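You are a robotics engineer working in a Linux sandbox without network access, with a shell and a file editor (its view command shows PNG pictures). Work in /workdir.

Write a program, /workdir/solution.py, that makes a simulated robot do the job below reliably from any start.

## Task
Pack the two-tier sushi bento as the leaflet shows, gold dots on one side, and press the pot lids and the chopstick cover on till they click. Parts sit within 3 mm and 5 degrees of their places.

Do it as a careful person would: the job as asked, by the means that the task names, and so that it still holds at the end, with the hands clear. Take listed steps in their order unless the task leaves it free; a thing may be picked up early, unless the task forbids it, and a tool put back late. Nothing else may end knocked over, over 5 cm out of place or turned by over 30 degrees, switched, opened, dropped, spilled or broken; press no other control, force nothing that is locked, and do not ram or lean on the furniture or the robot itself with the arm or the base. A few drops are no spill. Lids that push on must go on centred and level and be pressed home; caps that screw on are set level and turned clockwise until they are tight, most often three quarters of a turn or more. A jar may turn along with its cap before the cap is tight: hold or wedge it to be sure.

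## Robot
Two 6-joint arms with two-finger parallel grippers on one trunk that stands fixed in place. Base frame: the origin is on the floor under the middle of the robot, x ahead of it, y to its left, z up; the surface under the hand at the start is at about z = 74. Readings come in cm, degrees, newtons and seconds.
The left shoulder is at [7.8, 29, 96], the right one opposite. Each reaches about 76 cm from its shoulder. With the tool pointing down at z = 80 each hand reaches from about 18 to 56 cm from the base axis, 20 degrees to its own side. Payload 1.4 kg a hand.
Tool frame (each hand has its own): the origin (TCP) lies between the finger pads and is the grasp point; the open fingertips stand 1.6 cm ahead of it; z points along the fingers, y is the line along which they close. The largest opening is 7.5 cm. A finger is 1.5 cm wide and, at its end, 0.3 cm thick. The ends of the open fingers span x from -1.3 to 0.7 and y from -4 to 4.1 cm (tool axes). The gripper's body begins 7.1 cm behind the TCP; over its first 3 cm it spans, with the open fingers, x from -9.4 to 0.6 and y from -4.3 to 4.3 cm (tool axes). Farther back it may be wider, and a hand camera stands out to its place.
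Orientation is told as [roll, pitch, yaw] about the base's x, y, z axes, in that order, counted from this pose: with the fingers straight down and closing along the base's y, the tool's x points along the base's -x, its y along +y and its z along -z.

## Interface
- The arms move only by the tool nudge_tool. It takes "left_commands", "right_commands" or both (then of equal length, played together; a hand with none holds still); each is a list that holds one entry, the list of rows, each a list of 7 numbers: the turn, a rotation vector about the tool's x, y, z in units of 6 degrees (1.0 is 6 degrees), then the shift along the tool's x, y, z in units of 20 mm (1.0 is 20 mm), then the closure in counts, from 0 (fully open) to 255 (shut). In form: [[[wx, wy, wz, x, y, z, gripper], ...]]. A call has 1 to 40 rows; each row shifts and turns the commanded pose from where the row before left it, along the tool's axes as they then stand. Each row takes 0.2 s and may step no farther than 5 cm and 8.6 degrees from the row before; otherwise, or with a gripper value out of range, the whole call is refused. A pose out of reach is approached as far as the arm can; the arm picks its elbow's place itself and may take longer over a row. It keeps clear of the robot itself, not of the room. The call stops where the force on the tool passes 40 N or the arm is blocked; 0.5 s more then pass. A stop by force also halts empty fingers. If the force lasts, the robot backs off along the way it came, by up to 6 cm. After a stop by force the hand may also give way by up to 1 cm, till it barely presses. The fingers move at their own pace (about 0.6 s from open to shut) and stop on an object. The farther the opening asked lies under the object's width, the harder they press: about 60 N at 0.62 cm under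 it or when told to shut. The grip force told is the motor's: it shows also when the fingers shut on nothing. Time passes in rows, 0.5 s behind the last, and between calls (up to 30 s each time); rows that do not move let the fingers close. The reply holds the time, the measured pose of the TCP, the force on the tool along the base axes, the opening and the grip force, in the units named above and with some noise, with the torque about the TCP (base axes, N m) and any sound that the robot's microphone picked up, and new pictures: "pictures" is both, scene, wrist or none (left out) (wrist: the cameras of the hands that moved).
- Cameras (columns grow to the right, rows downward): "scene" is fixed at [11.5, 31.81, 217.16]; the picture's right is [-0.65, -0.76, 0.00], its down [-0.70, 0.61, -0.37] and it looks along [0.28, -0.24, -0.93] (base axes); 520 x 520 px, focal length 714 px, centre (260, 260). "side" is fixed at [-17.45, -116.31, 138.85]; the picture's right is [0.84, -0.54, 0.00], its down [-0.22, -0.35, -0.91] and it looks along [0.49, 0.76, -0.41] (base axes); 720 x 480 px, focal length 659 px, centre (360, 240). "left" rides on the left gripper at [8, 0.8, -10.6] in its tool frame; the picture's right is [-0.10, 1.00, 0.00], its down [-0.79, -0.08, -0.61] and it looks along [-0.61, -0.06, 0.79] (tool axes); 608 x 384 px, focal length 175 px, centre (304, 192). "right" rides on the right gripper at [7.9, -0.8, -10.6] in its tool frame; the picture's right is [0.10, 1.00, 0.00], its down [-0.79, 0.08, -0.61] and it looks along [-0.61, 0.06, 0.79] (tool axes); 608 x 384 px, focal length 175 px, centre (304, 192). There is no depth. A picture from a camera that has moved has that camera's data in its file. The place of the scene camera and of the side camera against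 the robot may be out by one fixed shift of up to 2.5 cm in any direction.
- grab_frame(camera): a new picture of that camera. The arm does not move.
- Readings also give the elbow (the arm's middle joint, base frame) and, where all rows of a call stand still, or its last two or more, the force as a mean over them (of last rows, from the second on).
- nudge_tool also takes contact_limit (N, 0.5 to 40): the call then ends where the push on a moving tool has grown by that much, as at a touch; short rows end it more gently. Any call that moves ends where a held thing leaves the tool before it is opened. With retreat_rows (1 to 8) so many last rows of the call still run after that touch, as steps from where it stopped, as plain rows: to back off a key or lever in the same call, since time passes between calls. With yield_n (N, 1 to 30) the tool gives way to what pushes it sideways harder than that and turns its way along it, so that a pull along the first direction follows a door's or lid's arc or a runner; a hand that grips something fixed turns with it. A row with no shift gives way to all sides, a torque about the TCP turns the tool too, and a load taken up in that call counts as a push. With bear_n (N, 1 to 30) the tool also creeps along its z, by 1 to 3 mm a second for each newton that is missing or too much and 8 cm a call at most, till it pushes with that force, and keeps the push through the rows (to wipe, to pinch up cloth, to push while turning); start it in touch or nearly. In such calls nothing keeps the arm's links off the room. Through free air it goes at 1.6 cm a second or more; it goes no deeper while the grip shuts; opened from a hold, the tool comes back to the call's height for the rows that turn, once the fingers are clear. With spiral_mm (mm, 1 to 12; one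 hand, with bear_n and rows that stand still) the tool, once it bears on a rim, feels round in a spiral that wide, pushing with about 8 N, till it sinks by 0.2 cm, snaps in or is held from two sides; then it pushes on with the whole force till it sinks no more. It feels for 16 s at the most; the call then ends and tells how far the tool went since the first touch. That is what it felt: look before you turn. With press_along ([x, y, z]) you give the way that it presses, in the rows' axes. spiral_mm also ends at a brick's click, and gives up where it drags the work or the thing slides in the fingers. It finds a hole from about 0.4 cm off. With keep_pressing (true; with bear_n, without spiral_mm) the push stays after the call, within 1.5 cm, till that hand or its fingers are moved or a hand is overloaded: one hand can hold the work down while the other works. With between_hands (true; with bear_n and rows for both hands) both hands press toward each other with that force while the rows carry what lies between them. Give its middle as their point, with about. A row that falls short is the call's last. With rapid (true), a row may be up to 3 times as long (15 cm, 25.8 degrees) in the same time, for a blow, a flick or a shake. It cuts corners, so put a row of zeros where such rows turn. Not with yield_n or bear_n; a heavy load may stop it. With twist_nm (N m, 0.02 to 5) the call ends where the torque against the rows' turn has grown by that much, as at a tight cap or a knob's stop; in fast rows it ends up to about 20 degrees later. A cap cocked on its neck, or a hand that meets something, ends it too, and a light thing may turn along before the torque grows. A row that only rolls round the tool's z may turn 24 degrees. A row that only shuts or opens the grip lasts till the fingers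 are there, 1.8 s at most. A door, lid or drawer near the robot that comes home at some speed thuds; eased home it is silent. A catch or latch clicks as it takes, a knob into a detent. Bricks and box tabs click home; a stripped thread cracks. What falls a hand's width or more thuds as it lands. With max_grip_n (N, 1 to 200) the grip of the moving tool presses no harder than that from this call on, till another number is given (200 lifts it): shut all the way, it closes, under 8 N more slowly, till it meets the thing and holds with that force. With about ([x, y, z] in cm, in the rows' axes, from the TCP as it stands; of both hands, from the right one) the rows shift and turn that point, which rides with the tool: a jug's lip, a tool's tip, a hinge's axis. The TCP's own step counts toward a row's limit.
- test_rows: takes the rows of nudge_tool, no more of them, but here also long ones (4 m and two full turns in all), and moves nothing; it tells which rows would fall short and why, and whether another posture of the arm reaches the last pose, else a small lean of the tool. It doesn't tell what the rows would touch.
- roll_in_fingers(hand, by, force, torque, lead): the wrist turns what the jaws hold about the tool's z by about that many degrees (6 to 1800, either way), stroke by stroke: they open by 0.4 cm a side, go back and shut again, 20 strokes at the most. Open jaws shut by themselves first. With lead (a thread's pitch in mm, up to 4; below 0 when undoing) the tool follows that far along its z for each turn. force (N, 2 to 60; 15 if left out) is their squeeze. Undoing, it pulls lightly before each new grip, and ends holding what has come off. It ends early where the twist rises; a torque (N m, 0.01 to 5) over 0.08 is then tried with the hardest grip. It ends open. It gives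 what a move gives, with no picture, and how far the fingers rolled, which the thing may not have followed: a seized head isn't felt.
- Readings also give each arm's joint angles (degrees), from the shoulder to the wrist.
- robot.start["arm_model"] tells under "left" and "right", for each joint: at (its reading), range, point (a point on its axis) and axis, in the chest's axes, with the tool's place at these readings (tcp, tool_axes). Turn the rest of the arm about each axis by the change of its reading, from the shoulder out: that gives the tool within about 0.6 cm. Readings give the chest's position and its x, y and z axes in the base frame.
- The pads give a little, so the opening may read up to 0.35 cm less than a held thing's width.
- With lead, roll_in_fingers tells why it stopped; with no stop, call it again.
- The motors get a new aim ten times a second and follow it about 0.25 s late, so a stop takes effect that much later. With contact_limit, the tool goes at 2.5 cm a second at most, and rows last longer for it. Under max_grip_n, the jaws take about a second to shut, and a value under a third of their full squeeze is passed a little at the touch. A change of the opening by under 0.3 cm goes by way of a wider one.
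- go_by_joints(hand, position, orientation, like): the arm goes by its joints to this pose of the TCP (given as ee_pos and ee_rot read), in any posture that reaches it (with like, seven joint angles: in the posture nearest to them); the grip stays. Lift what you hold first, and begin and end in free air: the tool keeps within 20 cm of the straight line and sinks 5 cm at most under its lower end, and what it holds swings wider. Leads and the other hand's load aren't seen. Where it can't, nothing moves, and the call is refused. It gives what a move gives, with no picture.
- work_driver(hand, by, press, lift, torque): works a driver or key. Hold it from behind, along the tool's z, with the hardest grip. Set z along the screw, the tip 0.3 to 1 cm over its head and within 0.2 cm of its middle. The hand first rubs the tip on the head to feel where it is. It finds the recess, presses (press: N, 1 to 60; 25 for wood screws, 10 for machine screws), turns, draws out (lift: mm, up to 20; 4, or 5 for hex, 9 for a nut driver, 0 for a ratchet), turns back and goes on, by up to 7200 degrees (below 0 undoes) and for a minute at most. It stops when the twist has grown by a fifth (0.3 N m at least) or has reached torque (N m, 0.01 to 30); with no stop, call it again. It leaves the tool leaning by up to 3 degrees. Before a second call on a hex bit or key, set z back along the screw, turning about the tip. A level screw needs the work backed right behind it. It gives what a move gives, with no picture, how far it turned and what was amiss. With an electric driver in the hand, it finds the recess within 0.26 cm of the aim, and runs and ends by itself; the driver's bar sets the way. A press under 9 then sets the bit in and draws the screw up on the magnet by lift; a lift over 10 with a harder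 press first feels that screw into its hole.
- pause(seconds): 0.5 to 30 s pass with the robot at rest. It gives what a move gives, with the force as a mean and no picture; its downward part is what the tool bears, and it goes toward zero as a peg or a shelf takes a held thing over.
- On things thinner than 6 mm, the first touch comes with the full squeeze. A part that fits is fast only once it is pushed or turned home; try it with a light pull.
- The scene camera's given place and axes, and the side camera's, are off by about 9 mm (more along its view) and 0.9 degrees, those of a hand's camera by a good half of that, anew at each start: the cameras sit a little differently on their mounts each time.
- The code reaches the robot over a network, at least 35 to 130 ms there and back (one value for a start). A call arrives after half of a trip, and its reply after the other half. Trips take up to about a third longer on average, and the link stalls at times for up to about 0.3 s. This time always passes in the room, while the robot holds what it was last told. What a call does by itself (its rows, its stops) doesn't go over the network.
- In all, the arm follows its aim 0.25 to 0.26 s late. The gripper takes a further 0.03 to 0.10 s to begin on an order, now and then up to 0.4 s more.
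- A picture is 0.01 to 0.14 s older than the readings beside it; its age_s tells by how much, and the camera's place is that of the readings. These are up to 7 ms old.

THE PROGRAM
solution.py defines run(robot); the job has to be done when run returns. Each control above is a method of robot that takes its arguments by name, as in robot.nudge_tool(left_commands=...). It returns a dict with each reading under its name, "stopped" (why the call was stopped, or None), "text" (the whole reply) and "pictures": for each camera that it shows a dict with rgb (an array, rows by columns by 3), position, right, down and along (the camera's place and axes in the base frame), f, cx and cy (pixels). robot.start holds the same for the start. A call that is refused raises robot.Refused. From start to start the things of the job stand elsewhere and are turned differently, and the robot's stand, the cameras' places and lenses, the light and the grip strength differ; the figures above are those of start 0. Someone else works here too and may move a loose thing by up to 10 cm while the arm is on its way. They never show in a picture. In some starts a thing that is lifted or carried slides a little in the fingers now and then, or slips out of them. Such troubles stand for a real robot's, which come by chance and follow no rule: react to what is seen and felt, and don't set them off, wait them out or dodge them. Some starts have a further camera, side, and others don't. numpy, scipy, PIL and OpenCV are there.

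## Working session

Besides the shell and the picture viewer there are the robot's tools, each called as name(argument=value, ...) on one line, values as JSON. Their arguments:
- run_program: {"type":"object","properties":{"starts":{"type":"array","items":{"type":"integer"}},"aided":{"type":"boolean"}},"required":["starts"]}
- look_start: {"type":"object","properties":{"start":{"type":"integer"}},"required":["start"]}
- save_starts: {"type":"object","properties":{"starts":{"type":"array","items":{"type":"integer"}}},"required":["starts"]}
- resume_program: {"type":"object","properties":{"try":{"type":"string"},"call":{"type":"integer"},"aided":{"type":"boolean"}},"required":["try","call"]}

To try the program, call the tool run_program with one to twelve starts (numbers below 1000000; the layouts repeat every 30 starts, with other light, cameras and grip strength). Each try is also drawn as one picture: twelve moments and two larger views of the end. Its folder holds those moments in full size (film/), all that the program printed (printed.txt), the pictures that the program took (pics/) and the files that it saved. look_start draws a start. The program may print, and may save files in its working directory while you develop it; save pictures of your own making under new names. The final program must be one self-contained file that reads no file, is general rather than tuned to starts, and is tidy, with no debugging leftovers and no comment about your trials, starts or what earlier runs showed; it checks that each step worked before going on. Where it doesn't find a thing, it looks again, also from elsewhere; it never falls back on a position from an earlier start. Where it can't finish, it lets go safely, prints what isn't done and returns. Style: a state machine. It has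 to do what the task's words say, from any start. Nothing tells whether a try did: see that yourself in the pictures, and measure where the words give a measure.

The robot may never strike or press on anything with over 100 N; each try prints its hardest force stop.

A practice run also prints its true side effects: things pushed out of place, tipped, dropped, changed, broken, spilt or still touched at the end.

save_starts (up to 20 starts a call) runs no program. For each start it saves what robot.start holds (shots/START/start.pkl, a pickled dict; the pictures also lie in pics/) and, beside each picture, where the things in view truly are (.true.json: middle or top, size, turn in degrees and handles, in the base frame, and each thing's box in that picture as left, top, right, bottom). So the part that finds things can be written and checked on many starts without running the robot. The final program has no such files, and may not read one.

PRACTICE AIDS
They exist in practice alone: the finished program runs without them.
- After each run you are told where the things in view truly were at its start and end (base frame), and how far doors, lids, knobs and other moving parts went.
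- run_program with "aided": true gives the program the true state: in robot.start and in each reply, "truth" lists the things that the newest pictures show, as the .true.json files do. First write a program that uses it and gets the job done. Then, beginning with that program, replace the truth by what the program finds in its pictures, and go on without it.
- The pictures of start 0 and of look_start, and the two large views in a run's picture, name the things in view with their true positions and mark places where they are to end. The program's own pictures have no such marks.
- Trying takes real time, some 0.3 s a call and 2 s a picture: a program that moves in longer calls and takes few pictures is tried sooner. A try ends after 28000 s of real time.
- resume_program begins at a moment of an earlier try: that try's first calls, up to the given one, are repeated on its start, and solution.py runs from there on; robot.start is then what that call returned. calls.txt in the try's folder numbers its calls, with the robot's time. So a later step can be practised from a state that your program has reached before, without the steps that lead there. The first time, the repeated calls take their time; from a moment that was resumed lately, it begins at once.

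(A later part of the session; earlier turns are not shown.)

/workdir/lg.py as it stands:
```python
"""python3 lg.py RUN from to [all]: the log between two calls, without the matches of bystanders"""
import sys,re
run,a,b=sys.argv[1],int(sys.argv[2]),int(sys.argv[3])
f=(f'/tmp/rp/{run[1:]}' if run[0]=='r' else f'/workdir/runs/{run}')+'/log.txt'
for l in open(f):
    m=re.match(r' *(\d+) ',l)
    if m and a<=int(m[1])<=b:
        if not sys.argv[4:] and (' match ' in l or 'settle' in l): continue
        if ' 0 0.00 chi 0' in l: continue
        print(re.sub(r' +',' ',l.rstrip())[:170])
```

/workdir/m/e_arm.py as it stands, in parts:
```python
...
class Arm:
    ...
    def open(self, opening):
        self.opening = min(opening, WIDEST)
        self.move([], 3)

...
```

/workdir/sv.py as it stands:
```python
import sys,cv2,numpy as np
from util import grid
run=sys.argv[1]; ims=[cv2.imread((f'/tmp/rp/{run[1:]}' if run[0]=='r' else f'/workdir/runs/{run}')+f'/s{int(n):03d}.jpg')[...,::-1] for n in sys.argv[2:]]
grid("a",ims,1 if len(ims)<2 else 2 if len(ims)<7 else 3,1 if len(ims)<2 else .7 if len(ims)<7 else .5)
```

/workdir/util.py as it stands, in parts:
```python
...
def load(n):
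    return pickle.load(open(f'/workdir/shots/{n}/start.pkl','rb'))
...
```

```bash
cd /workdir && python3 lg.py 017_start6 108 185 all | grep -v "match \(black\|lid\|chop\|rice\|carrot\|avoc\|cabb\|peanut\|chilli\|pot\)" | head -120
```

```text
 108 descend 2.84 aside 0.04 lead 0.38 [-0.2, -0.4, -0.2]
 109 match divider 90 0.99 chi 1 blur 3.6 [ 0.01 0.03 0.1 0.29 -0.74 -0.09]
 109 match divider 57 0.60 chi 0 blur 1.2 [-0.05 0.01 0.01 -0.07 -0.01 0.06]
 109 match divider 91 0.81 chi 0 blur 1.2 [-0.02 -0.01 0.05 0.05 -0.07 0.02]
 109 snap 33 ['divider'] [True]
 109 TRUTH divider [-0.4 -0.08 0.02] yaw 0.5 lean 1.5/0
 109 settle [-0.03 0.02 0.02 0.09 0.97 -0.18]
 110 descend 1.73 aside 0.11 lead -0.05 [0.2, 1.4, 0.9]
 111 descend 1.63 aside 0.16 lead 0.45 [0.2, -0.1, 1.1]
 112 descend 0.94 aside 0.05 lead 0.35 [-0.1, 1.1, -0.4]
 113 descend 0.18 aside 0.15 lead 0.17 [-1.2, -0.5, 0.8]
 114 descend -0.10 aside 0.12 lead 0.06 [-2.0, -1.5, -0.4]
 114 STATE GRASP 20 divider real 138
 115 match divider 90 0.84 chi 1 blur 3.4 [-0.09 -0.16 0.05 0.06 0.15 -0.16]
 115 match divider 44 0.43 chi 1 blur 1.3 [-0.05 0.01 0.07 -0.03 0.21 0.05]
 115 match divider 80 0.72 chi 1 blur 1.1 [-0.09 -0.01 0.05 0.09 0.22 0.09]
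 115 snap 34 ['divider'] [True]
 115 TRUTH divider [-0.39 -0.1 0.03] yaw 0.5 lean 1.2/0
 115 settle [ 0.06 0.22 0.2 -0.18 -0.11 -0.01]
 116 settle [-0.13 -0.03 0.04 -0.02 -0.41 -0.06]
 117 settle [-0.01 -0.06 -0.03 0.02 0.1 0.03]
 118 width 0.21 0.3 23.6
 120 match divider 34 0.88 chi 0 blur 2.8 [ 0.03 0.02 0.02 -0.26 0.29 -0.44]
 120 match divider 73 0.74 chi 16 blur 2.6 [-0.44 0.52 -0.58 0.76 0.82 0.16]
 120 match divider 93 0.44 chi 5 blur 1.1 [-0.07 -0.1 0.18 -0.03 0.12 -0.23]
 120 snap 35 ['divider'] [True]
 120 TRUTH divider [0.02 0.14 0.54] yaw -0.0 lean 1.0/1
 120 in hand [-0.1 0.06 0.08 0.39 0.69 0.16]
 120 STATE CARRY 20 divider real 144
 121 route 0.3 0 10
 122 swing right 25 [ 20.67 11. 104.54 38.9 -7.34 -12.76] lead [ 0.05 -0.12 -0.25]
 122 STATE SET_DOWN 20 divider real 149
 123 match divider 35 0.97 chi 0 blur 1.6 [-0.02 -0.01 0. 0.04 0.18 0.08]
 123 match red tier 168 0.98 chi 1 blur 2.4 [ 0.03 0.16 -0.02 0.28 0.01 -0.1 ]
 123 snap 36 ['divider', 'red tier'] [True, True]
 123 TRUTH divider [ 0.14 -0.32 -0.12] yaw 0.5 lean 0.2/0 rel [ 0.19 -0.06 -0.13]
 123 TRUTH red tier [-0.05 -0.26 0. ] yaw 1.0 lean 0.1/0
 123 align 3.40: 0.23 5.82 0.6
 124 descend 5.11 aside 0.05 lead 0.11 [-0.1, -0.5, 1.1]
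 125 descend 4.61 aside 0.10 lead 0.22 [0.1, 0.5, 1.2]
 126 descend 4.00 aside 0.02 lead 0.21 [0.0, -0.1, 0.7]
 127 descend 3.66 aside 0.06 lead 0.47 [-0.1, 0.4, 2.9]
 128 descend 3.62 aside 0.04 lead 0.69 [-1.8, -1.1, 3.4]
 129 descend 3.35 aside 0.10 lead 0.65 [-0.8, 0.7, 2.8]
 129 settle [-0.07 0.01 0.09 -0.08 0.04 -0.27]
 130 settle [-0.09 0. 0.09 0.01 0.05 -0.09]
 131 settle [-0.08 0. 0.11 -0.09 -0.25 -0.09]
 132 settle [-0.08 0.01 0.09 -0.14 -0.45 -0. ]
 133 settle [-0.07 0.04 0.09 0.05 -0.44 0.18]
 134 settle [-0.07 -0.04 0.09 0.09 -0.25 0.27]
 135 settle [-0.03 0.04 0.08 -0.18 -0.15 -0.08]
 136 settle [-0.02 -0.05 0.06 -0.09 -0.05 0.1 ]
 138 match divider 32 1.00 chi 2 blur 1.6 [ 0.01 -0.01 0.03 0.31 0.67 -0.25]
 138 match red tier 179 0.99 chi 1 blur 2.3 [-0.15 -0.05 0.04 0.07 0.07 0.1 ]
 138 snap 37 ['divider', 'red tier'] [True, True]
 138 TRUTH divider [ 0.23 -0.32 0.03] yaw 0.5 lean 2.0/5 rel [ 0.3 -0.07 0.03]
 138 TRUTH red tier [-0.07 -0.24 0. ] yaw 0.9 lean 0.1/0
 138 align 3.40: 0.46 3.27 2.0
 138 settle [ 0.3 -0.18 -0.1 0.17 1.99 0.35]
 139 settle [ 0.27 -0.11 -0.17 0.24 0.87 -0.04]
 140 settle [ 0.26 -0.07 -0.15 0.29 0.67 -0.15]
 141 settle [-0.3 0.11 0.04 -0.14 -0.82 0.02]
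 142 settle [-0.24 0.11 0.21 -0.09 -0.72 0.11]
 143 settle [-0.22 0.04 0.21 -0.16 -0.72 0.19]
 144 settle [-0.23 0.01 0.16 -0.2 -0.63 -0.07]
 145 settle [ 0.15 0. -0.09 -0.2 0.47 -0.07]
 147 match divider 30 1.00 chi 0 blur 1.6 [-0.01 -0. 0. 0.13 0.19 -0.08]
 147 match red tier 183 0.99 chi 0 blur 2.2 [-0.05 -0.02 0.01 0.07 -0.04 0.15]
 147 snap 38 ['divider', 'red tier'] [True, True]
 147 TRUTH divider [ 0.27 -0.3 0.05] yaw -0.1 lean 0.7/4 rel [ 0.36 -0.07 0.04]
 147 TRUTH red tier [-0.09 -0.23 0. ] yaw 0.0 lean 0.1/0
 147 align 3.40: 0.20 3.39 0.8
 147 settle [ 0.14 -0.02 -0.09 -0.14 0.73 0.2 ]
 148 settle [ 0.15 0.05 -0.12 -0.04 0.62 0.01]
 149 settle [ 0.15 -0.01 -0.13 -0. 0.22 0.09]
 150 settle [ 0.14 -0.02 -0.11 -0. 0.21 0.09]
 151 settle [ 0.12 -0.04 -0.09 -0. 0.21 0.09]
 152 settle [ 0.12 -0.01 -0.09 -0. 0.21 0.08]
 153 settle [ 0.07 0.06 -0.02 0.06 0.2 -0.36]
 154 settle [-0.47 0.08 0.06 -0.17 -1. -0.02]
 156 match divider 31 0.97 chi 0 blur 1.7 [-0.01 0. 0.01 0.01 0.19 -0. ]
 156 match red tier 189 0.99 chi 0 blur 2.1 [ 0.07 0.02 -0.02 0.01 -0.02 -0.09]
 156 snap 39 ['divider', 'red tier'] [True, True]
 156 TRUTH divider [ 0.31 -0.23 0.01] yaw 0.3 lean 0.6/3 rel [0.39 0. 0.01]
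 156 TRUTH red tier [-0.09 -0.23 0. ] yaw 0.0 lean 0.1/0
 156 align 3.40: 0.30 3.45 0.6
 156 settle [-0.24 0.09 0.09 -0.19 -0.5 -0.17]
 157 settle [-0.24 0.08 0.09 -0.09 -0.5 0.01]
 158 settle [-0.22 0.07 0.09 0.11 -0.59 0.19]
 159 settle [-0.21 0.03 0.1 -0.03 -0.5 0.29]
 160 settle [-0.2 -0.01 0.06 0.03 -0.41 0.03]
 161 settle [-0.18 0.02 0.05 -0.07 -0.41 0.03]
 162 settle [-0.16 0.03 0.03 0.03 -0.31 0.03]
 163 TROUBLE the right hand is held back
 163 STATE RECOVER 20 divider real 183
 164 route 0.3 0 2
 165 swing right 28 [-85.45 -20.22 105.2 84.52 0.1 0.54] lead [0.14 0.13 0.03]
 165 route 0.3 0 0
 166 swing left 21 [-85.07 -20.08 104.8 85.49 0.01 0.06] lead [ 0.03 -0.13 -0.11]
 167 route 0.3 0 0
 168 swing left 21 [ 11.68 -35.11 111.8 87.8 0.11 0.02] lead [-0.15 0.02 -0.12]
 168 route 0.3 0 0
 169 swing right 30 [23.26 14.46 95.9 45.18 -1.96 -1.23] lead [0.36 0.21 0.06]
 170 match red tier 139 0.98 chi 1 blur 2.1 [ 0.01 0.16 0.01 0.11 0.06 -0.07]
 170 match divider 34 0.82 chi 0 blur 1.8 [-0.01 -0.02 0. 0.23 0.08 -0.23]
 170 snap 40 ['red tier'] [True]
 170 TRUTH red tier [ 0.05 -0.22 -0. ] yaw 0.0 lean 0.1/0
 170 STATE CARRY 20 divider real 200
 170 route 0.3 0 0
 171 swing right 11 [ 21.32 10.53 106.82 36.12 -8.12 -12.17] lead [ 0.25 -0.1 0.16]
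 171 STATE SET_DOWN 20 divider real 202
 172 match divider 34 0.95 chi 0 blur 1.7 [-0.01 -0.01 0. 0.07 0.06 -0.04]
 172 match red tier 180 0.96 chi 0 blur 2.1 [ 0.1 0.02 0.01 0.03 -0.01 -0.16]
 172 snap 41 ['divider', 'red tier'] [True, True]
 172 TRUTH divider [ 0.26 -0.34 0.31] yaw -0.2 lean 0.3/6 rel [ 0.24 -0.1 0.31]
 172 TRUTH red tier [ 0.02 -0.24 -0. ] yaw 0.0 lean 0.1/0
 172 align 3.40: 0.39 5.35 0.9
 172 settle [ 0.23 0.23 -0.14 -0.5 0.37 -0.58]
 173 settle [ 0.12 -0.05 -0.1 0.08 0.18 0.17]
 174 settle [-0.05 -0.01 -0.05 0.08 0.08 0.18]
```

```bash
cd /workdir && python3 sv.py 017_start6 33 34 35 36 37 41; python3 lg.py 017_start0 100 137 | cut -c1-140 | head -70
```

```text
 100 swing right 19 [25.1 61.27 17.74 89.59 0.36 0.3 ] lead [ 0.15 -0.32 -0.04]
 101 snap 28 ['black tier', 'red tier'] [None, True]
 101 TRUTH black tier [ 0.15 -0.05 -0.01] yaw 0.0 lean 0.1/0 rel [ 0.05 0.13 -0.04]
 101 TRUTH red tier [ 0.1 -0.18 0.02] yaw -0.1 lean 0.6/0
 101 CHECK red tier [ 0. 0.04 0.04 -0.07 0.53 -0.08]
 101 flat [0.01 0.03] 0.04 0.3
 101 TRUTH red tier [ 0.09 -0.18 -0.01] yaw -0.1 lean 0.4/0 rel [-0.06 -0.13 0. ]
 101 TRUTH black tier [ 0.15 -0.05 -0.01] yaw 0.0 lean 0.1/0
 101 STATE CHOOSE 20 red tier real 117
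 101 STATE LOCATE 20 divider real 117
 101 route 0.3 0 0
 102 swing right 37 [-84.86 -20.03 104.92 85.4 -0.32 -0.13] lead [ 0.05 -0.14 -0.04]
 102 route 0.3 0 0
 103 swing left 22 [-6.78 52. 49.56 78.03 -1.47 -7.32] lead [ 0.2 -0.17 -0.27]
 104 snap 29 ['divider'] [True]
 104 TRUTH divider [0.13 0.16 0.05] yaw -0.4 lean 0.9/0
 104 STATE PLAN 20 divider real 124
 104 route 0.3 0 0
 105 swing left 28 [-84.47 -19.88 104.75 85.02 -0.28 -0.42] lead [-0.13 0.08 -0.07]
 106 move divider left 5.2 red tier [ -2.43 0. 2.82 0. -45.76 0. ]
 106 STATE APPROACH 20 divider real 129
 106 route 0.3 0 0
 107 swing left 27 [ 9.46 36.17 88.48 55.35 -46.46 -99.15] lead [ 0.15 -0.15 -0.08]
 108 snap 30 ['divider'] [True]
 108 TRUTH divider [0.13 0.1 0.03] yaw -0.3 lean 0.9/0
 110 descend 3.31 aside 0.17 lead 0.24 [-0.7, 0.0, 1.7]
 111 descend 2.84 aside 0.09 lead 0.29 [1.2, 0.4, -0.2]
 112 snap 31 ['divider'] [True]
 112 TRUTH divider [0.11 0.13 0.01] yaw -0.1 lean 1.0/0
 113 descend 2.19 aside 0.05 lead 0.27 [-0.2, 0.1, 0.8]
 114 descend 1.50 aside 0.06 lead 0.18 [0.1, 0.3, 0.6]
 115 descend 0.98 aside 0.09 lead 0.25 [0.8, 0.3, 0.5]
 116 descend 0.36 aside 0.10 lead 0.23 [-1.3, -0.1, 0.4]
 117 descend 0.03 aside 0.04 lead 0.26 [-0.4, 0.2, -0.2]
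 117 STATE GRASP 20 divider real 138
 118 snap 32 ['divider'] [True]
 118 TRUTH divider [-0.47 -0.02 0.08] yaw -4.7 lean 1.7/0
 125 width 0.26 0.3 20.3
 127 snap 33 ['divider'] [True]
 127 TRUTH divider [-0.4 -0.23 0.06] yaw -3.2 lean 1.0/1
 127 in hand [-0.17 -0.31 0.23 3. 0.27 2.21]
 127 STATE CARRY 20 divider real 147
 128 route 0.3 0 18
 129 swing left 34 [-52.66 69.14 13.3 68.84 35.74 39.89] lead [ 0.28 -0.25 -0.14]
 129 STATE SET_DOWN 20 divider real 153
 130 snap 34 ['divider', 'red tier'] [True, True]
 130 TRUTH divider [ 0.67 -0.63 -0.07] yaw -4.3 lean 1.6/2 rel [ 0.63 -0.52 -0.06]
 130 TRUTH red tier [ 0.04 -0.11 -0.01] yaw -0.1 lean 0.4/0
 130 align 3.40: 0.28 5.61 4.5
 135 TROUBLE the left hand is held back
 135 STATE RECOVER 20 divider real 160
 137 route 0.3 0 0
```

View /workdir/v/a.png

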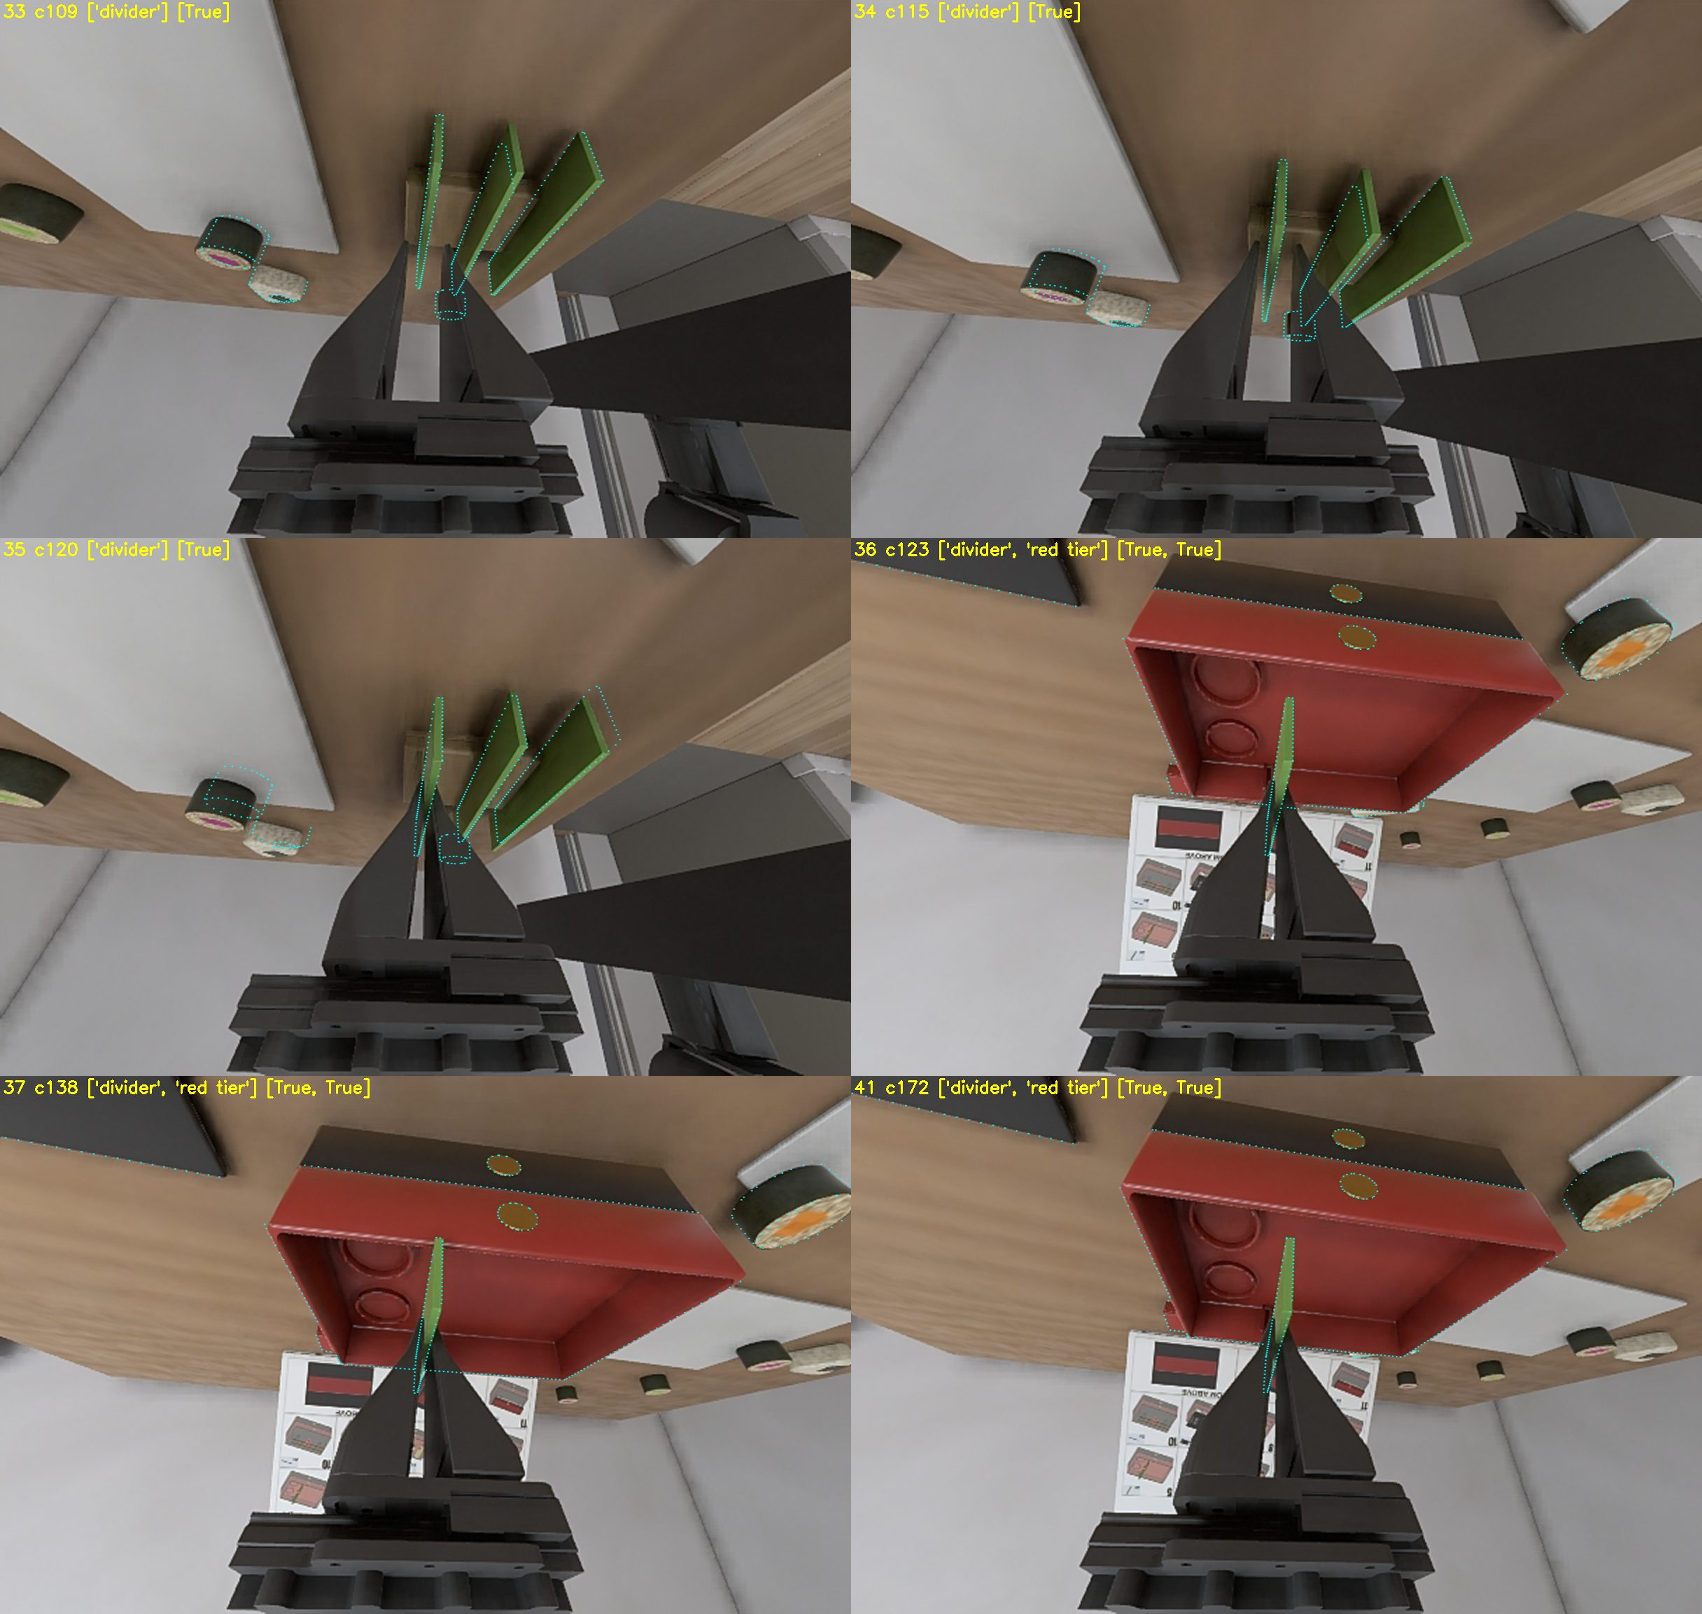

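```bash
cd /workdir && python3 lg.py 017_start5 150 215 | cut -c1-130 | head -75; echo; python3 lg.py 017_start5 712 760 | cut -c1-150 | grep -v descend | head -50
```

```text
 150 snap 39 ['chilli pot'] [True]
 150 TRUTH chilli pot [ 0.28 -0.53 -0.01] yaw -0.0 lean 0.0/0
 150 STATE PLAN 20 chilli pot real 165
 150 move chilli pot right 3.0 red tier [ -0.39 0. 2.36 0. -39.79 0. ]
 150 STATE APPROACH 20 chilli pot real 165
 150 route 0.3 0 0
 151 swing right 9 [-39.04 64.33 41.96 38.65 4.86 9.84] lead [-0.04 -0.15 -0.06]
 152 snap 40 ['chilli pot'] [True]
 152 TRUTH chilli pot [ 0.17 -0.49 -0.01] yaw -0.0 lean 0.0/0
 154 snap 41 ['chilli pot'] [True]
 154 TRUTH chilli pot [ 0.16 -0.46 -0.01] yaw 0.0 lean 0.1/0
 155 descend 2.41 aside 0.04 lead 0.31 [-0.3, 0.7, -0.6]
 156 descend 2.01 aside 0.23 lead 0.47 [1.1, 1.2, 0.8]
 157 descend 1.53 aside 0.05 lead 0.57 [1.0, -0.8, 0.6]
 158 descend 0.53 aside 0.23 lead 0.17 [-1.4, 1.8, 0.7]
 159 descend 0.06 aside 0.09 lead 0.23 [-0.5, -0.1, 0.0]
 159 STATE GRASP 20 chilli pot real 172
 160 snap 42 ['chilli pot'] [True]
 160 TRUTH chilli pot [ 0.11 -0.42 -0.01] yaw 0.0 lean 0.1/0
 169 width 3.27 3.36 14.5
 171 snap 43 ['chilli pot'] [True]
 171 TRUTH chilli pot [ 0.05 -0.35 0.02] yaw 0.0 lean 0.6/0
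 171 in hand [ 0.08 -0.02 0.01 -0.54 0.2 0.24]
 171 STATE CARRY 20 chilli pot real 180
 172 route 0.3 0 10
 173 swing right 26 [ 8.32 32.49 78.29 69.95 -38.34 -80.04] lead [ 0.09 -0.14 -0.21]
 173 STATE SET_DOWN 20 chilli pot real 185
 174 snap 44 ['chilli pot', 'red tier'] [True, True]
 174 TRUTH chilli pot [-0.12 -0.22 0.13] yaw 0.0 lean 0.5/1 rel [ 0.03 -0.06 0.12]
 174 TRUTH red tier [-0.15 -0.16 0.01] yaw 0.2 lean 0.1/0
 174 align 0.85: 0.21 5.73 0.4
 175 descend 5.06 aside 0.11 lead 0.15 [1.0, 0.1, 0.0]
 176 descend 4.60 aside 0.07 lead 0.30 [0.4, 0.0, 0.7]
 177 descend 3.98 aside 0.02 lead 0.27 [-0.2, 0.6, -0.1]
 178 descend 3.17 aside 0.15 lead 0.09 [-1.6, -0.5, -0.2]
 179 descend 2.90 aside 0.11 lead 0.13 [-0.3, 0.1, -0.4]
 180 snap 45 ['chilli pot', 'red tier'] [True, True]
 180 TRUTH chilli pot [-0.19 -0.04 0.2 ] yaw 0.0 lean 0.8/0 rel [-0.06 0.16 0.19]
 180 TRUTH red tier [-0.13 -0.19 0.01] yaw 0.6 lean 0.1/0
 180 align 0.85: 0.19 2.90 0.7
 181 descend 2.40 aside 0.06 lead 0.23 [-0.1, -0.2, 0.5]
 182 descend 1.81 aside 0.17 lead 0.23 [0.7, 0.6, 0.5]
 183 descend 1.22 aside 0.06 lead 0.24 [-0.4, 0.3, 0.0]
 184 descend 0.71 aside 0.16 lead 0.11 [0.4, 0.3, 0.7]
 193 snap 46 ['chilli pot', 'red tier'] [True, True]
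 193 TRUTH chilli pot [-0.07 0.12 0.11] yaw -0.0 lean 0.2/0 rel [0.07 0.35 0.1 ]
 193 TRUTH red tier [-0.14 -0.22 0.01] yaw 0.5 lean 0.1/0
 193 align 0.85: 0.28 1.01 0.1
 194 descend 0.96 aside 0.12 lead 0.09 [0.0, 0.3, -0.2]
 197 snap 47 ['chilli pot', 'red tier'] [True, True]
 197 TRUTH chilli pot [-0.14 0.05 0.12] yaw -0.0 lean 0.2/0 rel [-0. 0.3 0.12]
 197 TRUTH red tier [-0.14 -0.25 0.01] yaw 0.6 lean 0.2/0
 197 align 0.85: 0.13 0.82 0.0
 202 descend 0.75 aside 0.13 lead -0.07 [0.1, 0.3, 0.3]
 203 descend 0.62 aside 0.17 lead 0.08 [0.3, 0.6, 1.5]
 204 descend 0.61 aside 0.15 lead 0.35 [0.2, 0.9, 1.3]
 205 descend 0.59 aside 0.14 lead 0.62 [-0.9, -0.5, 1.5]
 206 descend 0.59 aside 0.14 lead 0.89 [-1.2, -0.1, 3.3]
 207 descend 0.57 aside 0.13 lead 1.14 [0.2, 1.9, 4.8]
 209 descend 0.57 aside 0.18 lead 0.94 [-0.7, -0.1, 1.5]
 210 descend 0.58 aside 0.08 lead 1.54 [-0.1, 0.6, 5.2]
 212 snap 48 ['chilli pot', 'red tier'] [None, True]
 212 TRUTH chilli pot [-0.12 0.07 0.09] yaw -0.0 lean 0.4/1 rel [0.04 0.33 0.08]
 212 TRUTH red tier [-0.16 -0.26 0.01] yaw 0.6 lean 0.2/0
 212 seated? [0. 0.] [-0.02 0.1 0.59 0.15 -0.41 0. ]
 214 snap 49 ['chilli pot', 'red tier'] [True, True]
 214 TRUTH chilli pot [-0.08 0.13 0.13] yaw -0.0 lean 2.1/2 rel [0.02 0.31 0.12]
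 214 TRUTH red tier [-0.09 -0.18 0.01] yaw 0.5 lean 0.2/0
 214 align 0.85: 0.90 0.63 2.2

 714 STATE CHECK 20 chilli pot real 696
 715 route 0.3 0 2
 716 swing right 20 [-2.21 54.47 32.62 97.41 0.08 1.51] lead [ 0.09 -0.25 -0.3 ]
 717 snap 126 ['red tier', 'chilli pot'] [True, True]
 717 TRUTH red tier [-0.2 -0.28 0.02] yaw 0.3 lean 0.3/0 rel [-0.2 -0.02 -0.08]
 717 TRUTH chilli pot [ 0. -0.26 0.09] yaw 0.0 lean 1.8/0
 717 CHECK chilli pot [0.02 0. 0.09 1.3 0.7 0. ]
 717 flat [0.05 0.01] 0.05 0.1
 717 TRUTH chilli pot [ 0.02 -0.27 0.01] yaw -0.0 lean 0.4/0 rel [ 0.22 0.01 -0.01]
 717 TRUTH red tier [-0.2 -0.28 0.02] yaw 0.3 lean 0.3/0
 717 STATE CHOOSE 20 chilli pot real 703
 717 STATE LOCATE 20 peanut pot real 703
 717 route 0.3 0 0
 718 swing right 17 [-22.41 57.74 32.35 58.66 -1.11 1.8 ] lead [-0.04 -0.25 -0.12]
 719 snap 127 ['peanut pot'] [False]
 719 TRUTH peanut pot [-0.14 -0.02 0. ] yaw -0.0 lean 0.0/0
 719 TROUBLE the peanut pot is not where it was
 719 STATE RECOVER 20 peanut pot real 708
 719 route 0.3 0 0
 720 swing right 31 [-85.24 -20.78 104.92 85.16 0.11 0.04] lead [ 0.05 -0.07 -0.25]
 720 route 0.3 0 0
 721 swing left 21 [-84.97 -20.02 105.51 84.81 0.01 0.07] lead [ 0. -0.12 0.22]
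 722 STATE CHOOSE 20 peanut pot real 717
 722 STATE SEARCH 20 peanut pot real 717
 723 found peanut pot [ 0.8 67.04 -56.72 0. ]
 723 STATE CHOOSE 20 peanut pot real 717
 723 STATE LOCATE 20 peanut pot real 717
 723 route 0.3 0 0
 724 swing left 21 [ 11.52 -34.76 111.74 87.82 0.15 0.18] lead [-0.19 0.05 -0.08]
 724 route 0.3 0 0
 725 swing right 31 [-22.76 56.19 35.02 57.45 -0.63 1.93] lead [ 0.16 -0.17 -0.24]
 726 snap 128 ['peanut pot'] [False]
 726 TRUTH peanut pot [-0.36 -0.02 0. ] yaw -0.0 lean 0.0/0
 726 TROUBLE the peanut pot is not where it was
 726 STATE RECOVER 20 peanut pot real 723
 726 route 0.3 0 0
 727 swing right 31 [-85.24 -20.57 105.01 85.16 0.01 0.04] lead [ 0.08 -0.09 -0.15]
 727 route 0.3 0 0
 728 swing left 21 [-84.67 -20.36 105.15 85.3 -0.11 -0.03] lead [-0.06 -0.21 -0.03]
 729 STATE CHOOSE 20 peanut pot real 728
 729 STATE SEARCH 20 peanut pot real 728
 730 found peanut pot [ 0.8 67.04 -56.72 0. ]
 730 STATE CHOOSE 20 peanut pot real 728
 730 STATE LOCATE 20 peanut pot real 728
 730 route 0.3 0 0
 731 swing left 21 [ 11.91 -34.61 111.51 88. 0.15 -0.2 ] lead [-0.17 -0.07 -0.15]
 731 route 0.3 0 0
 732 swing right 31 [-22.67 56.16 35.35 57.45 -0.68 1.86] lead [ 0.25 -0.29 -0.07]
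 733 snap 129 ['peanut pot'] [True]
 733 TRUTH peanut pot [ 0.06 -0.05 0. ] yaw 0.0 lean 0.0/0
```

```bash
cd /workdir && python3 - <<'EOF'
import pickle,numpy as np
np.set_printoptions(suppress=True,precision=2,linewidth=200)
L=pickle.load(open('runs/017_start3/replies.pkl','rb'))
for n,a,o in L:
    if 329<=o['call']<=339:
        rows=np.array(a['right_commands'][0]); print(o['call'],len(rows),rows[:,:6].sum(0)*[6,6,6,2,2,2],{k:v for k,v in a.items() if 'comm' not in k},o['right_ee_pos'],o['right_force'])
    if o['call']==334: print(o['text'][-600:])
EOF
python3 crop.py "pot lid" 017_start3:275-340 017_start19:275-330 017_start10:320-388
```

```text
329 3 [ 0.03 -0.56  0.05 -0.23 -0.03  0.6 ] {} [51.47, -27.95, 84.05] [2.9, -0.2, 0.3]
330 3 [ 0.02  0.34 -0.04  0.18  0.03  0.6 ] {} [51.07, -27.92, 83.01] [1.1, 0.7, -0.1]
331 2 [-0.   -0.36  0.27 -0.21  0.01 -0.37] {} [51.56, -27.91, 83.78] [-1.2, -0.6, 0.0]
332 2 [-0.02  0.54  0.19  0.28 -0.02  0.4 ] {} [51.13, -27.98, 83.13] [-0.1, 0.6, 0.2]
333 2 [-0.12 -0.26 -0.11 -0.15  0.06 -0.25] {} [51.33, -27.93, 83.44] [-1.3, 0.1, -0.2]
334 20 [0. 0. 0. 0. 0. 0.] {'bear_n': 25, 'press_along': [0.000675918714989293, 0.0022815044106143235, 0.9999971689317506]} [51.47, -27.88, 82.37] [-1.9, -1.3, 21.7]
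force: 0.1
left_joint angles: [-12.1, -34.8, 0.0, 125.4, 74.4, 90.1, 0.0]
left_elbow: [-6.68, 27.01, 117.69]
right_ee_pos: [51.47, -27.88, 82.37]
right_ee_rot: [0.7, -1.4, -1.4]
right_force: [-1.9, -1.3, 21.7]
right_mean force: [0.26, -0.45, 15.43]
right_moment: [0.01, 0.16, -0.02]
right_width: 0.02
right_gripper_force: 0.1
right_joint angles: [2.1, 57.8, 0.0, 54.1, 66.7, 89.4, 3.5]
right_elbow: [30.25, -29.08, 110.25]
right joints allow a turn about the tool's z of: [110.0, -120.0]
chest position: [-0.04, 0.0, 96.0]
chest axes: [[1.0, 0.0, 0.0004], [0.0, 1.0, -0.0002], [-0.0004, 0.0002, 1.0]]
335 5 [-0.04  1.65 -0.18  0.12  0.   -3.71] {} [51.5, -27.9, 82.57] [-2.0, -0.3, 9.3]
336 6 [-0.    0.    0.    0.    0.05 -3.  ] {} [51.44, -27.84, 83.04] [-3.7, -0.1, 0.2]
337 5 [-0.4  -6.96 -0.09 -3.49  0.2   0.14] {} [52.71, -27.84, 83.13] [-3.0, 0.2, 2.7]
338 12 [-0.28 -4.97 -0.09  2.35 -0.14 -0.33] {} [52.45, -28.01, 83.17] [1.2, 0.3, 2.5]
339 5 [ 1.21  2.39 -0.69  1.28 -0.24  5.94] {} [52.51, -27.95, 82.81] [-4.0, 0.7, 21.3]
```

View /workdir/v/a.png

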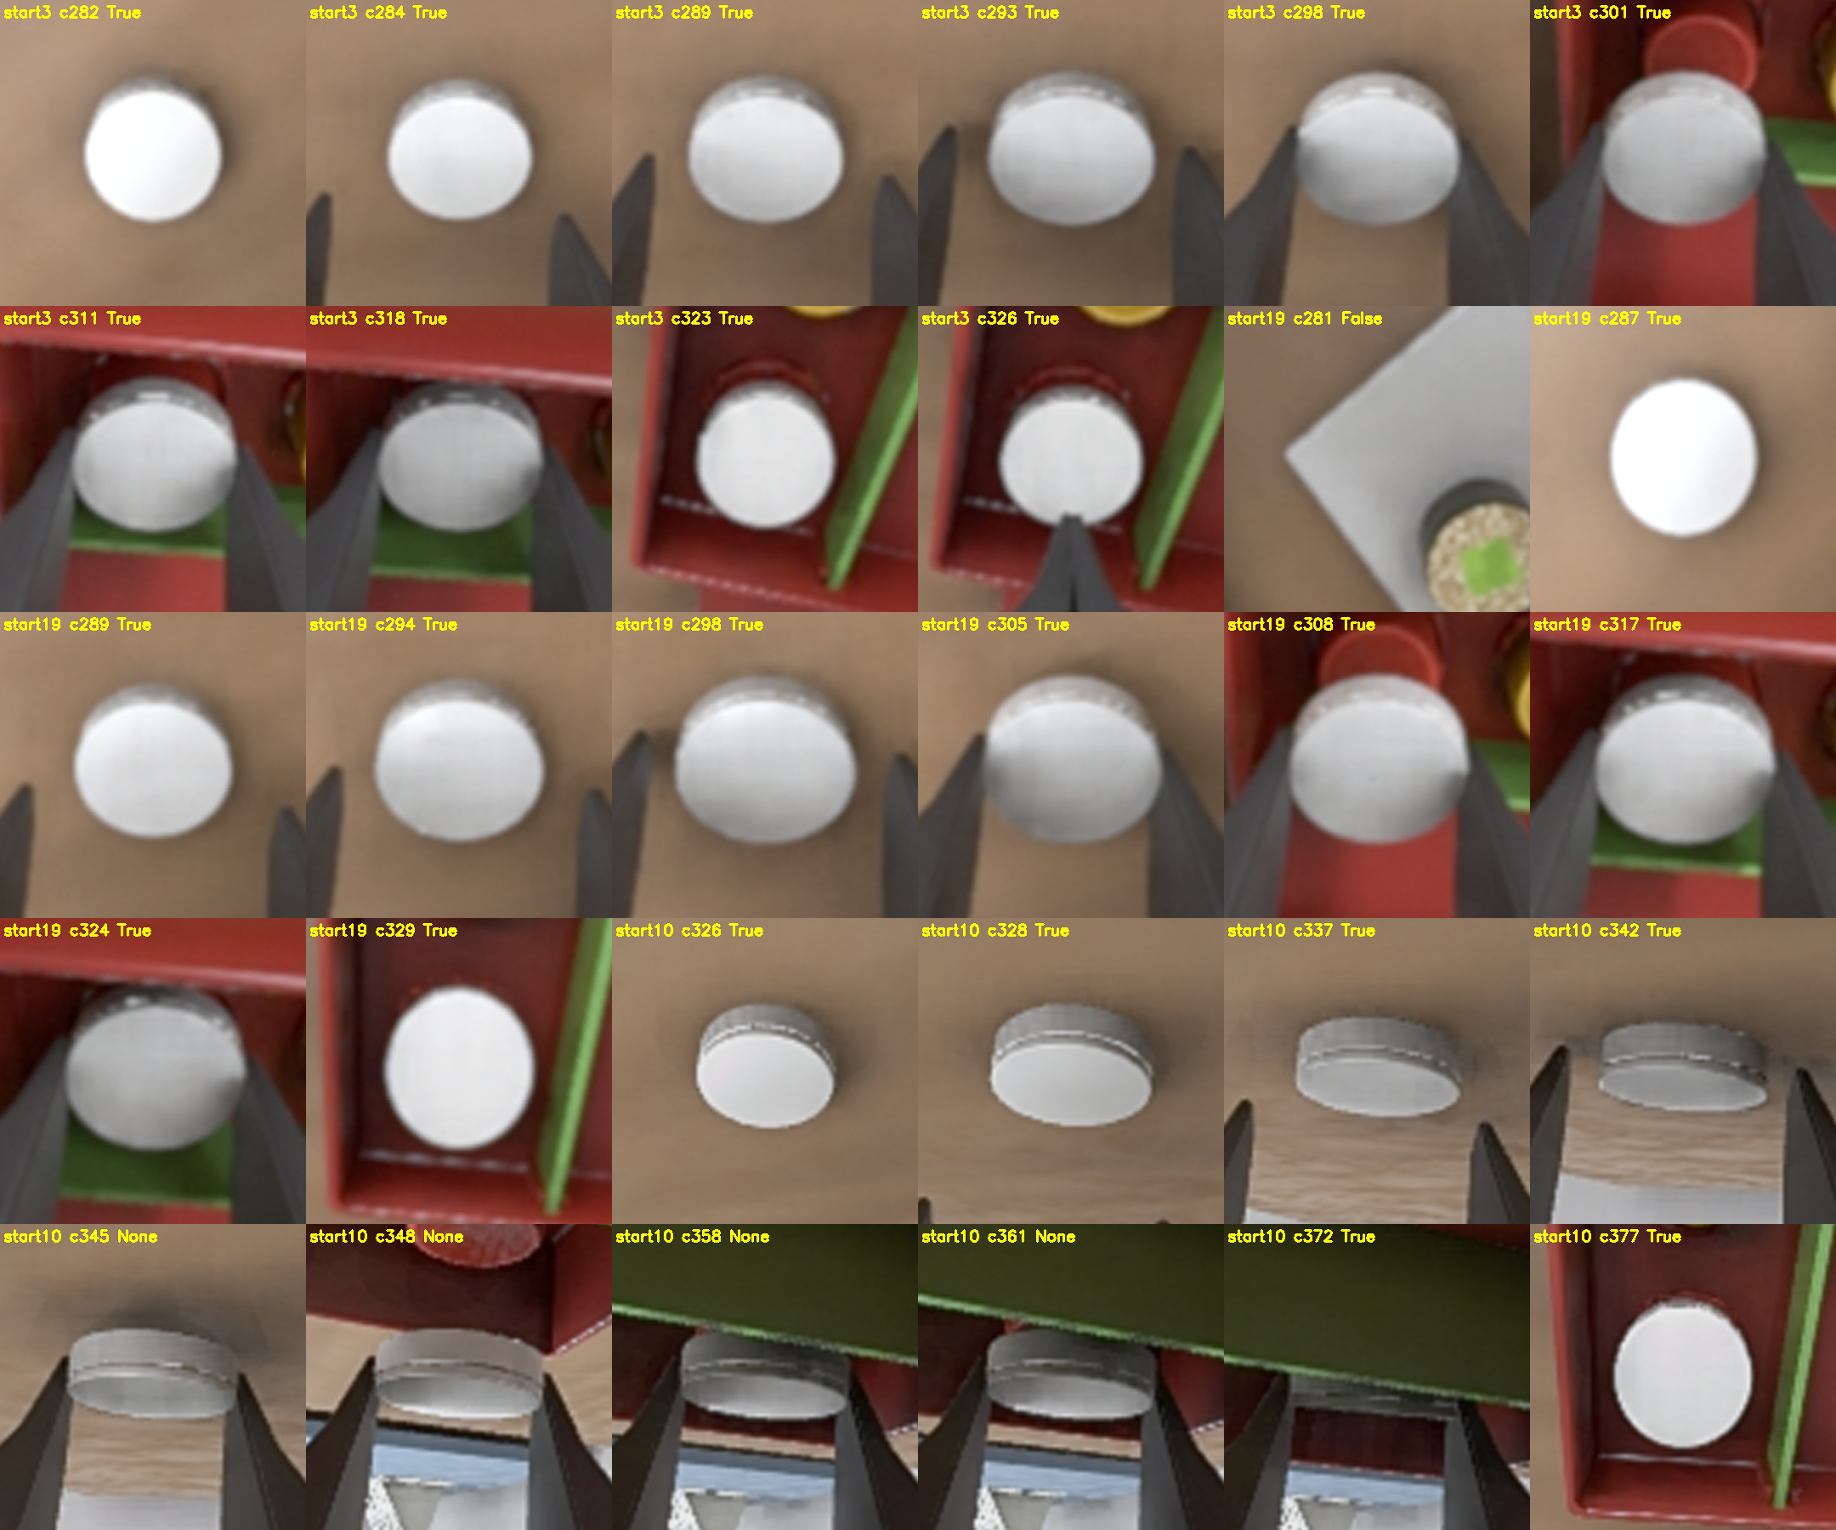

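```bash
cd /workdir && python3 lg.py 017_start5 733 760 | cut -c1-150 | grep -v TRUTH | head -40; export OMP_NUM_THREADS=1; DOTS=1 python3 crop.py "peanut pot" 017_start5:715-760 017_start3:195-282 017_start19:230-280; grep -h "match peanut" runs/017_start{3,5,10,19}/log.txt | awk '$5>14{print $6}' | tr '\n' ' '
```

```text
 733 snap 129 ['peanut pot'] [True]
 733 STATE PLAN 20 peanut pot real 733
 733 route 0.3 0 0
 734 swing right 31 [-85.46 -20.65 105.13 84.92 0.23 0.16] lead [ 0.09 -0.04 -0.12]
 734 route 0.3 0 0
 735 swing left 21 [-85.02 -20.09 105.22 85.18 -0.08 0.12] lead [ 0.05 -0.16 0.07]
 736 move peanut pot right 6.6 None [ -0.46 0. 2.29 0. -49.74 0. ]
 736 STATE APPROACH 20 peanut pot real 738
 736 route 0.3 0 0
 737 swing left 21 [ 12.41 -35. 111.69 88.11 -0.01 -0.39] lead [-0.03 -0.13 -0.14]
 737 route 0.3 0 0
 738 swing right 35 [-24.4 76.19 16.71 41.86 6.92 9.26] lead [-0.03 0.05 -0.5 ]
 739 snap 130 ['peanut pot'] [True]
 741 descend 5.19 aside 0.05 lead 0.35 [-0.9, 0.3, -0.2]
 742 descend 5.07 aside 0.01 lead 0.81 [-3.0, 1.4, 0.4]
 743 descend 3.82 aside 0.10 lead 0.16 [-2.5, 1.3, 0.5]
 744 descend 3.76 aside 0.05 lead 0.69 [-0.1, -0.2, 0.6]
 745 descend 2.67 aside 0.03 lead 0.21 [1.7, -0.4, 0.3]
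 746 descend 2.19 aside 0.20 lead -0.08 [-0.7, 0.7, 0.7]
 747 snap 131 ['peanut pot'] [True]
 749 descend 2.12 aside 0.21 lead 0.45 [1.2, -0.3, 0.6]
 750 descend 1.33 aside 0.05 lead 0.25 [1.7, -1.2, -0.8]
 751 descend 0.30 aside 0.40 lead -0.17 [-1.9, 1.7, 0.7]
 752 descend 0.50 aside 0.36 lead 0.31 [0.1, 0.6, -0.7]
 753 descend -0.27 aside 0.04 lead 0.05 [-0.4, 0.0, 0.8]
 753 STATE GRASP 20 peanut pot real 751
 754 snap 132 ['peanut pot'] [True]
 759 REPLY stopped in row 2 (right hand): the force on the tool passed its limit at 40 N (the readings are from after the stop); the commanded pose is
 759 TROUBLE the right arm stopped: stopped in row 2 (right hand): the force on the tool passed its limit at 40 N (the readings are from after the sto
 759 STATE RECOVER 20 peanut pot real 753
 760 STATE FINISH 20 peanut pot real 754
 760 SKIP peanut pot
 760 STATE LOCATE 20 pot lid real 754
0.91 0.97 0.94 0.94 0.96 0.98 0.96 0.96 0.89 0.93 0.93 0.93 0.93 0.88 0.94 0.84 0.85 0.95 0.93 0.26 0.48 0.52 0.56 0.59 0.44 0.43 0.53 0.60 0.95 0.99 0.97 0.96 0.92 0.96 0.95 0.92 0.98 0.98 0.96 0.99 0.94 0.94 0.80 0.88 0.99 1.00 0.98 1.00 1.00 1.00 1.00 0.98 0.22 0.07 0.25 0.69 0.77 0.74 0.97 0.97 0.94 0.90 0.93 0.96 0.91 0.93 0.90 0.92 0.78 0.84 0.83 0.97 0.99 
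```

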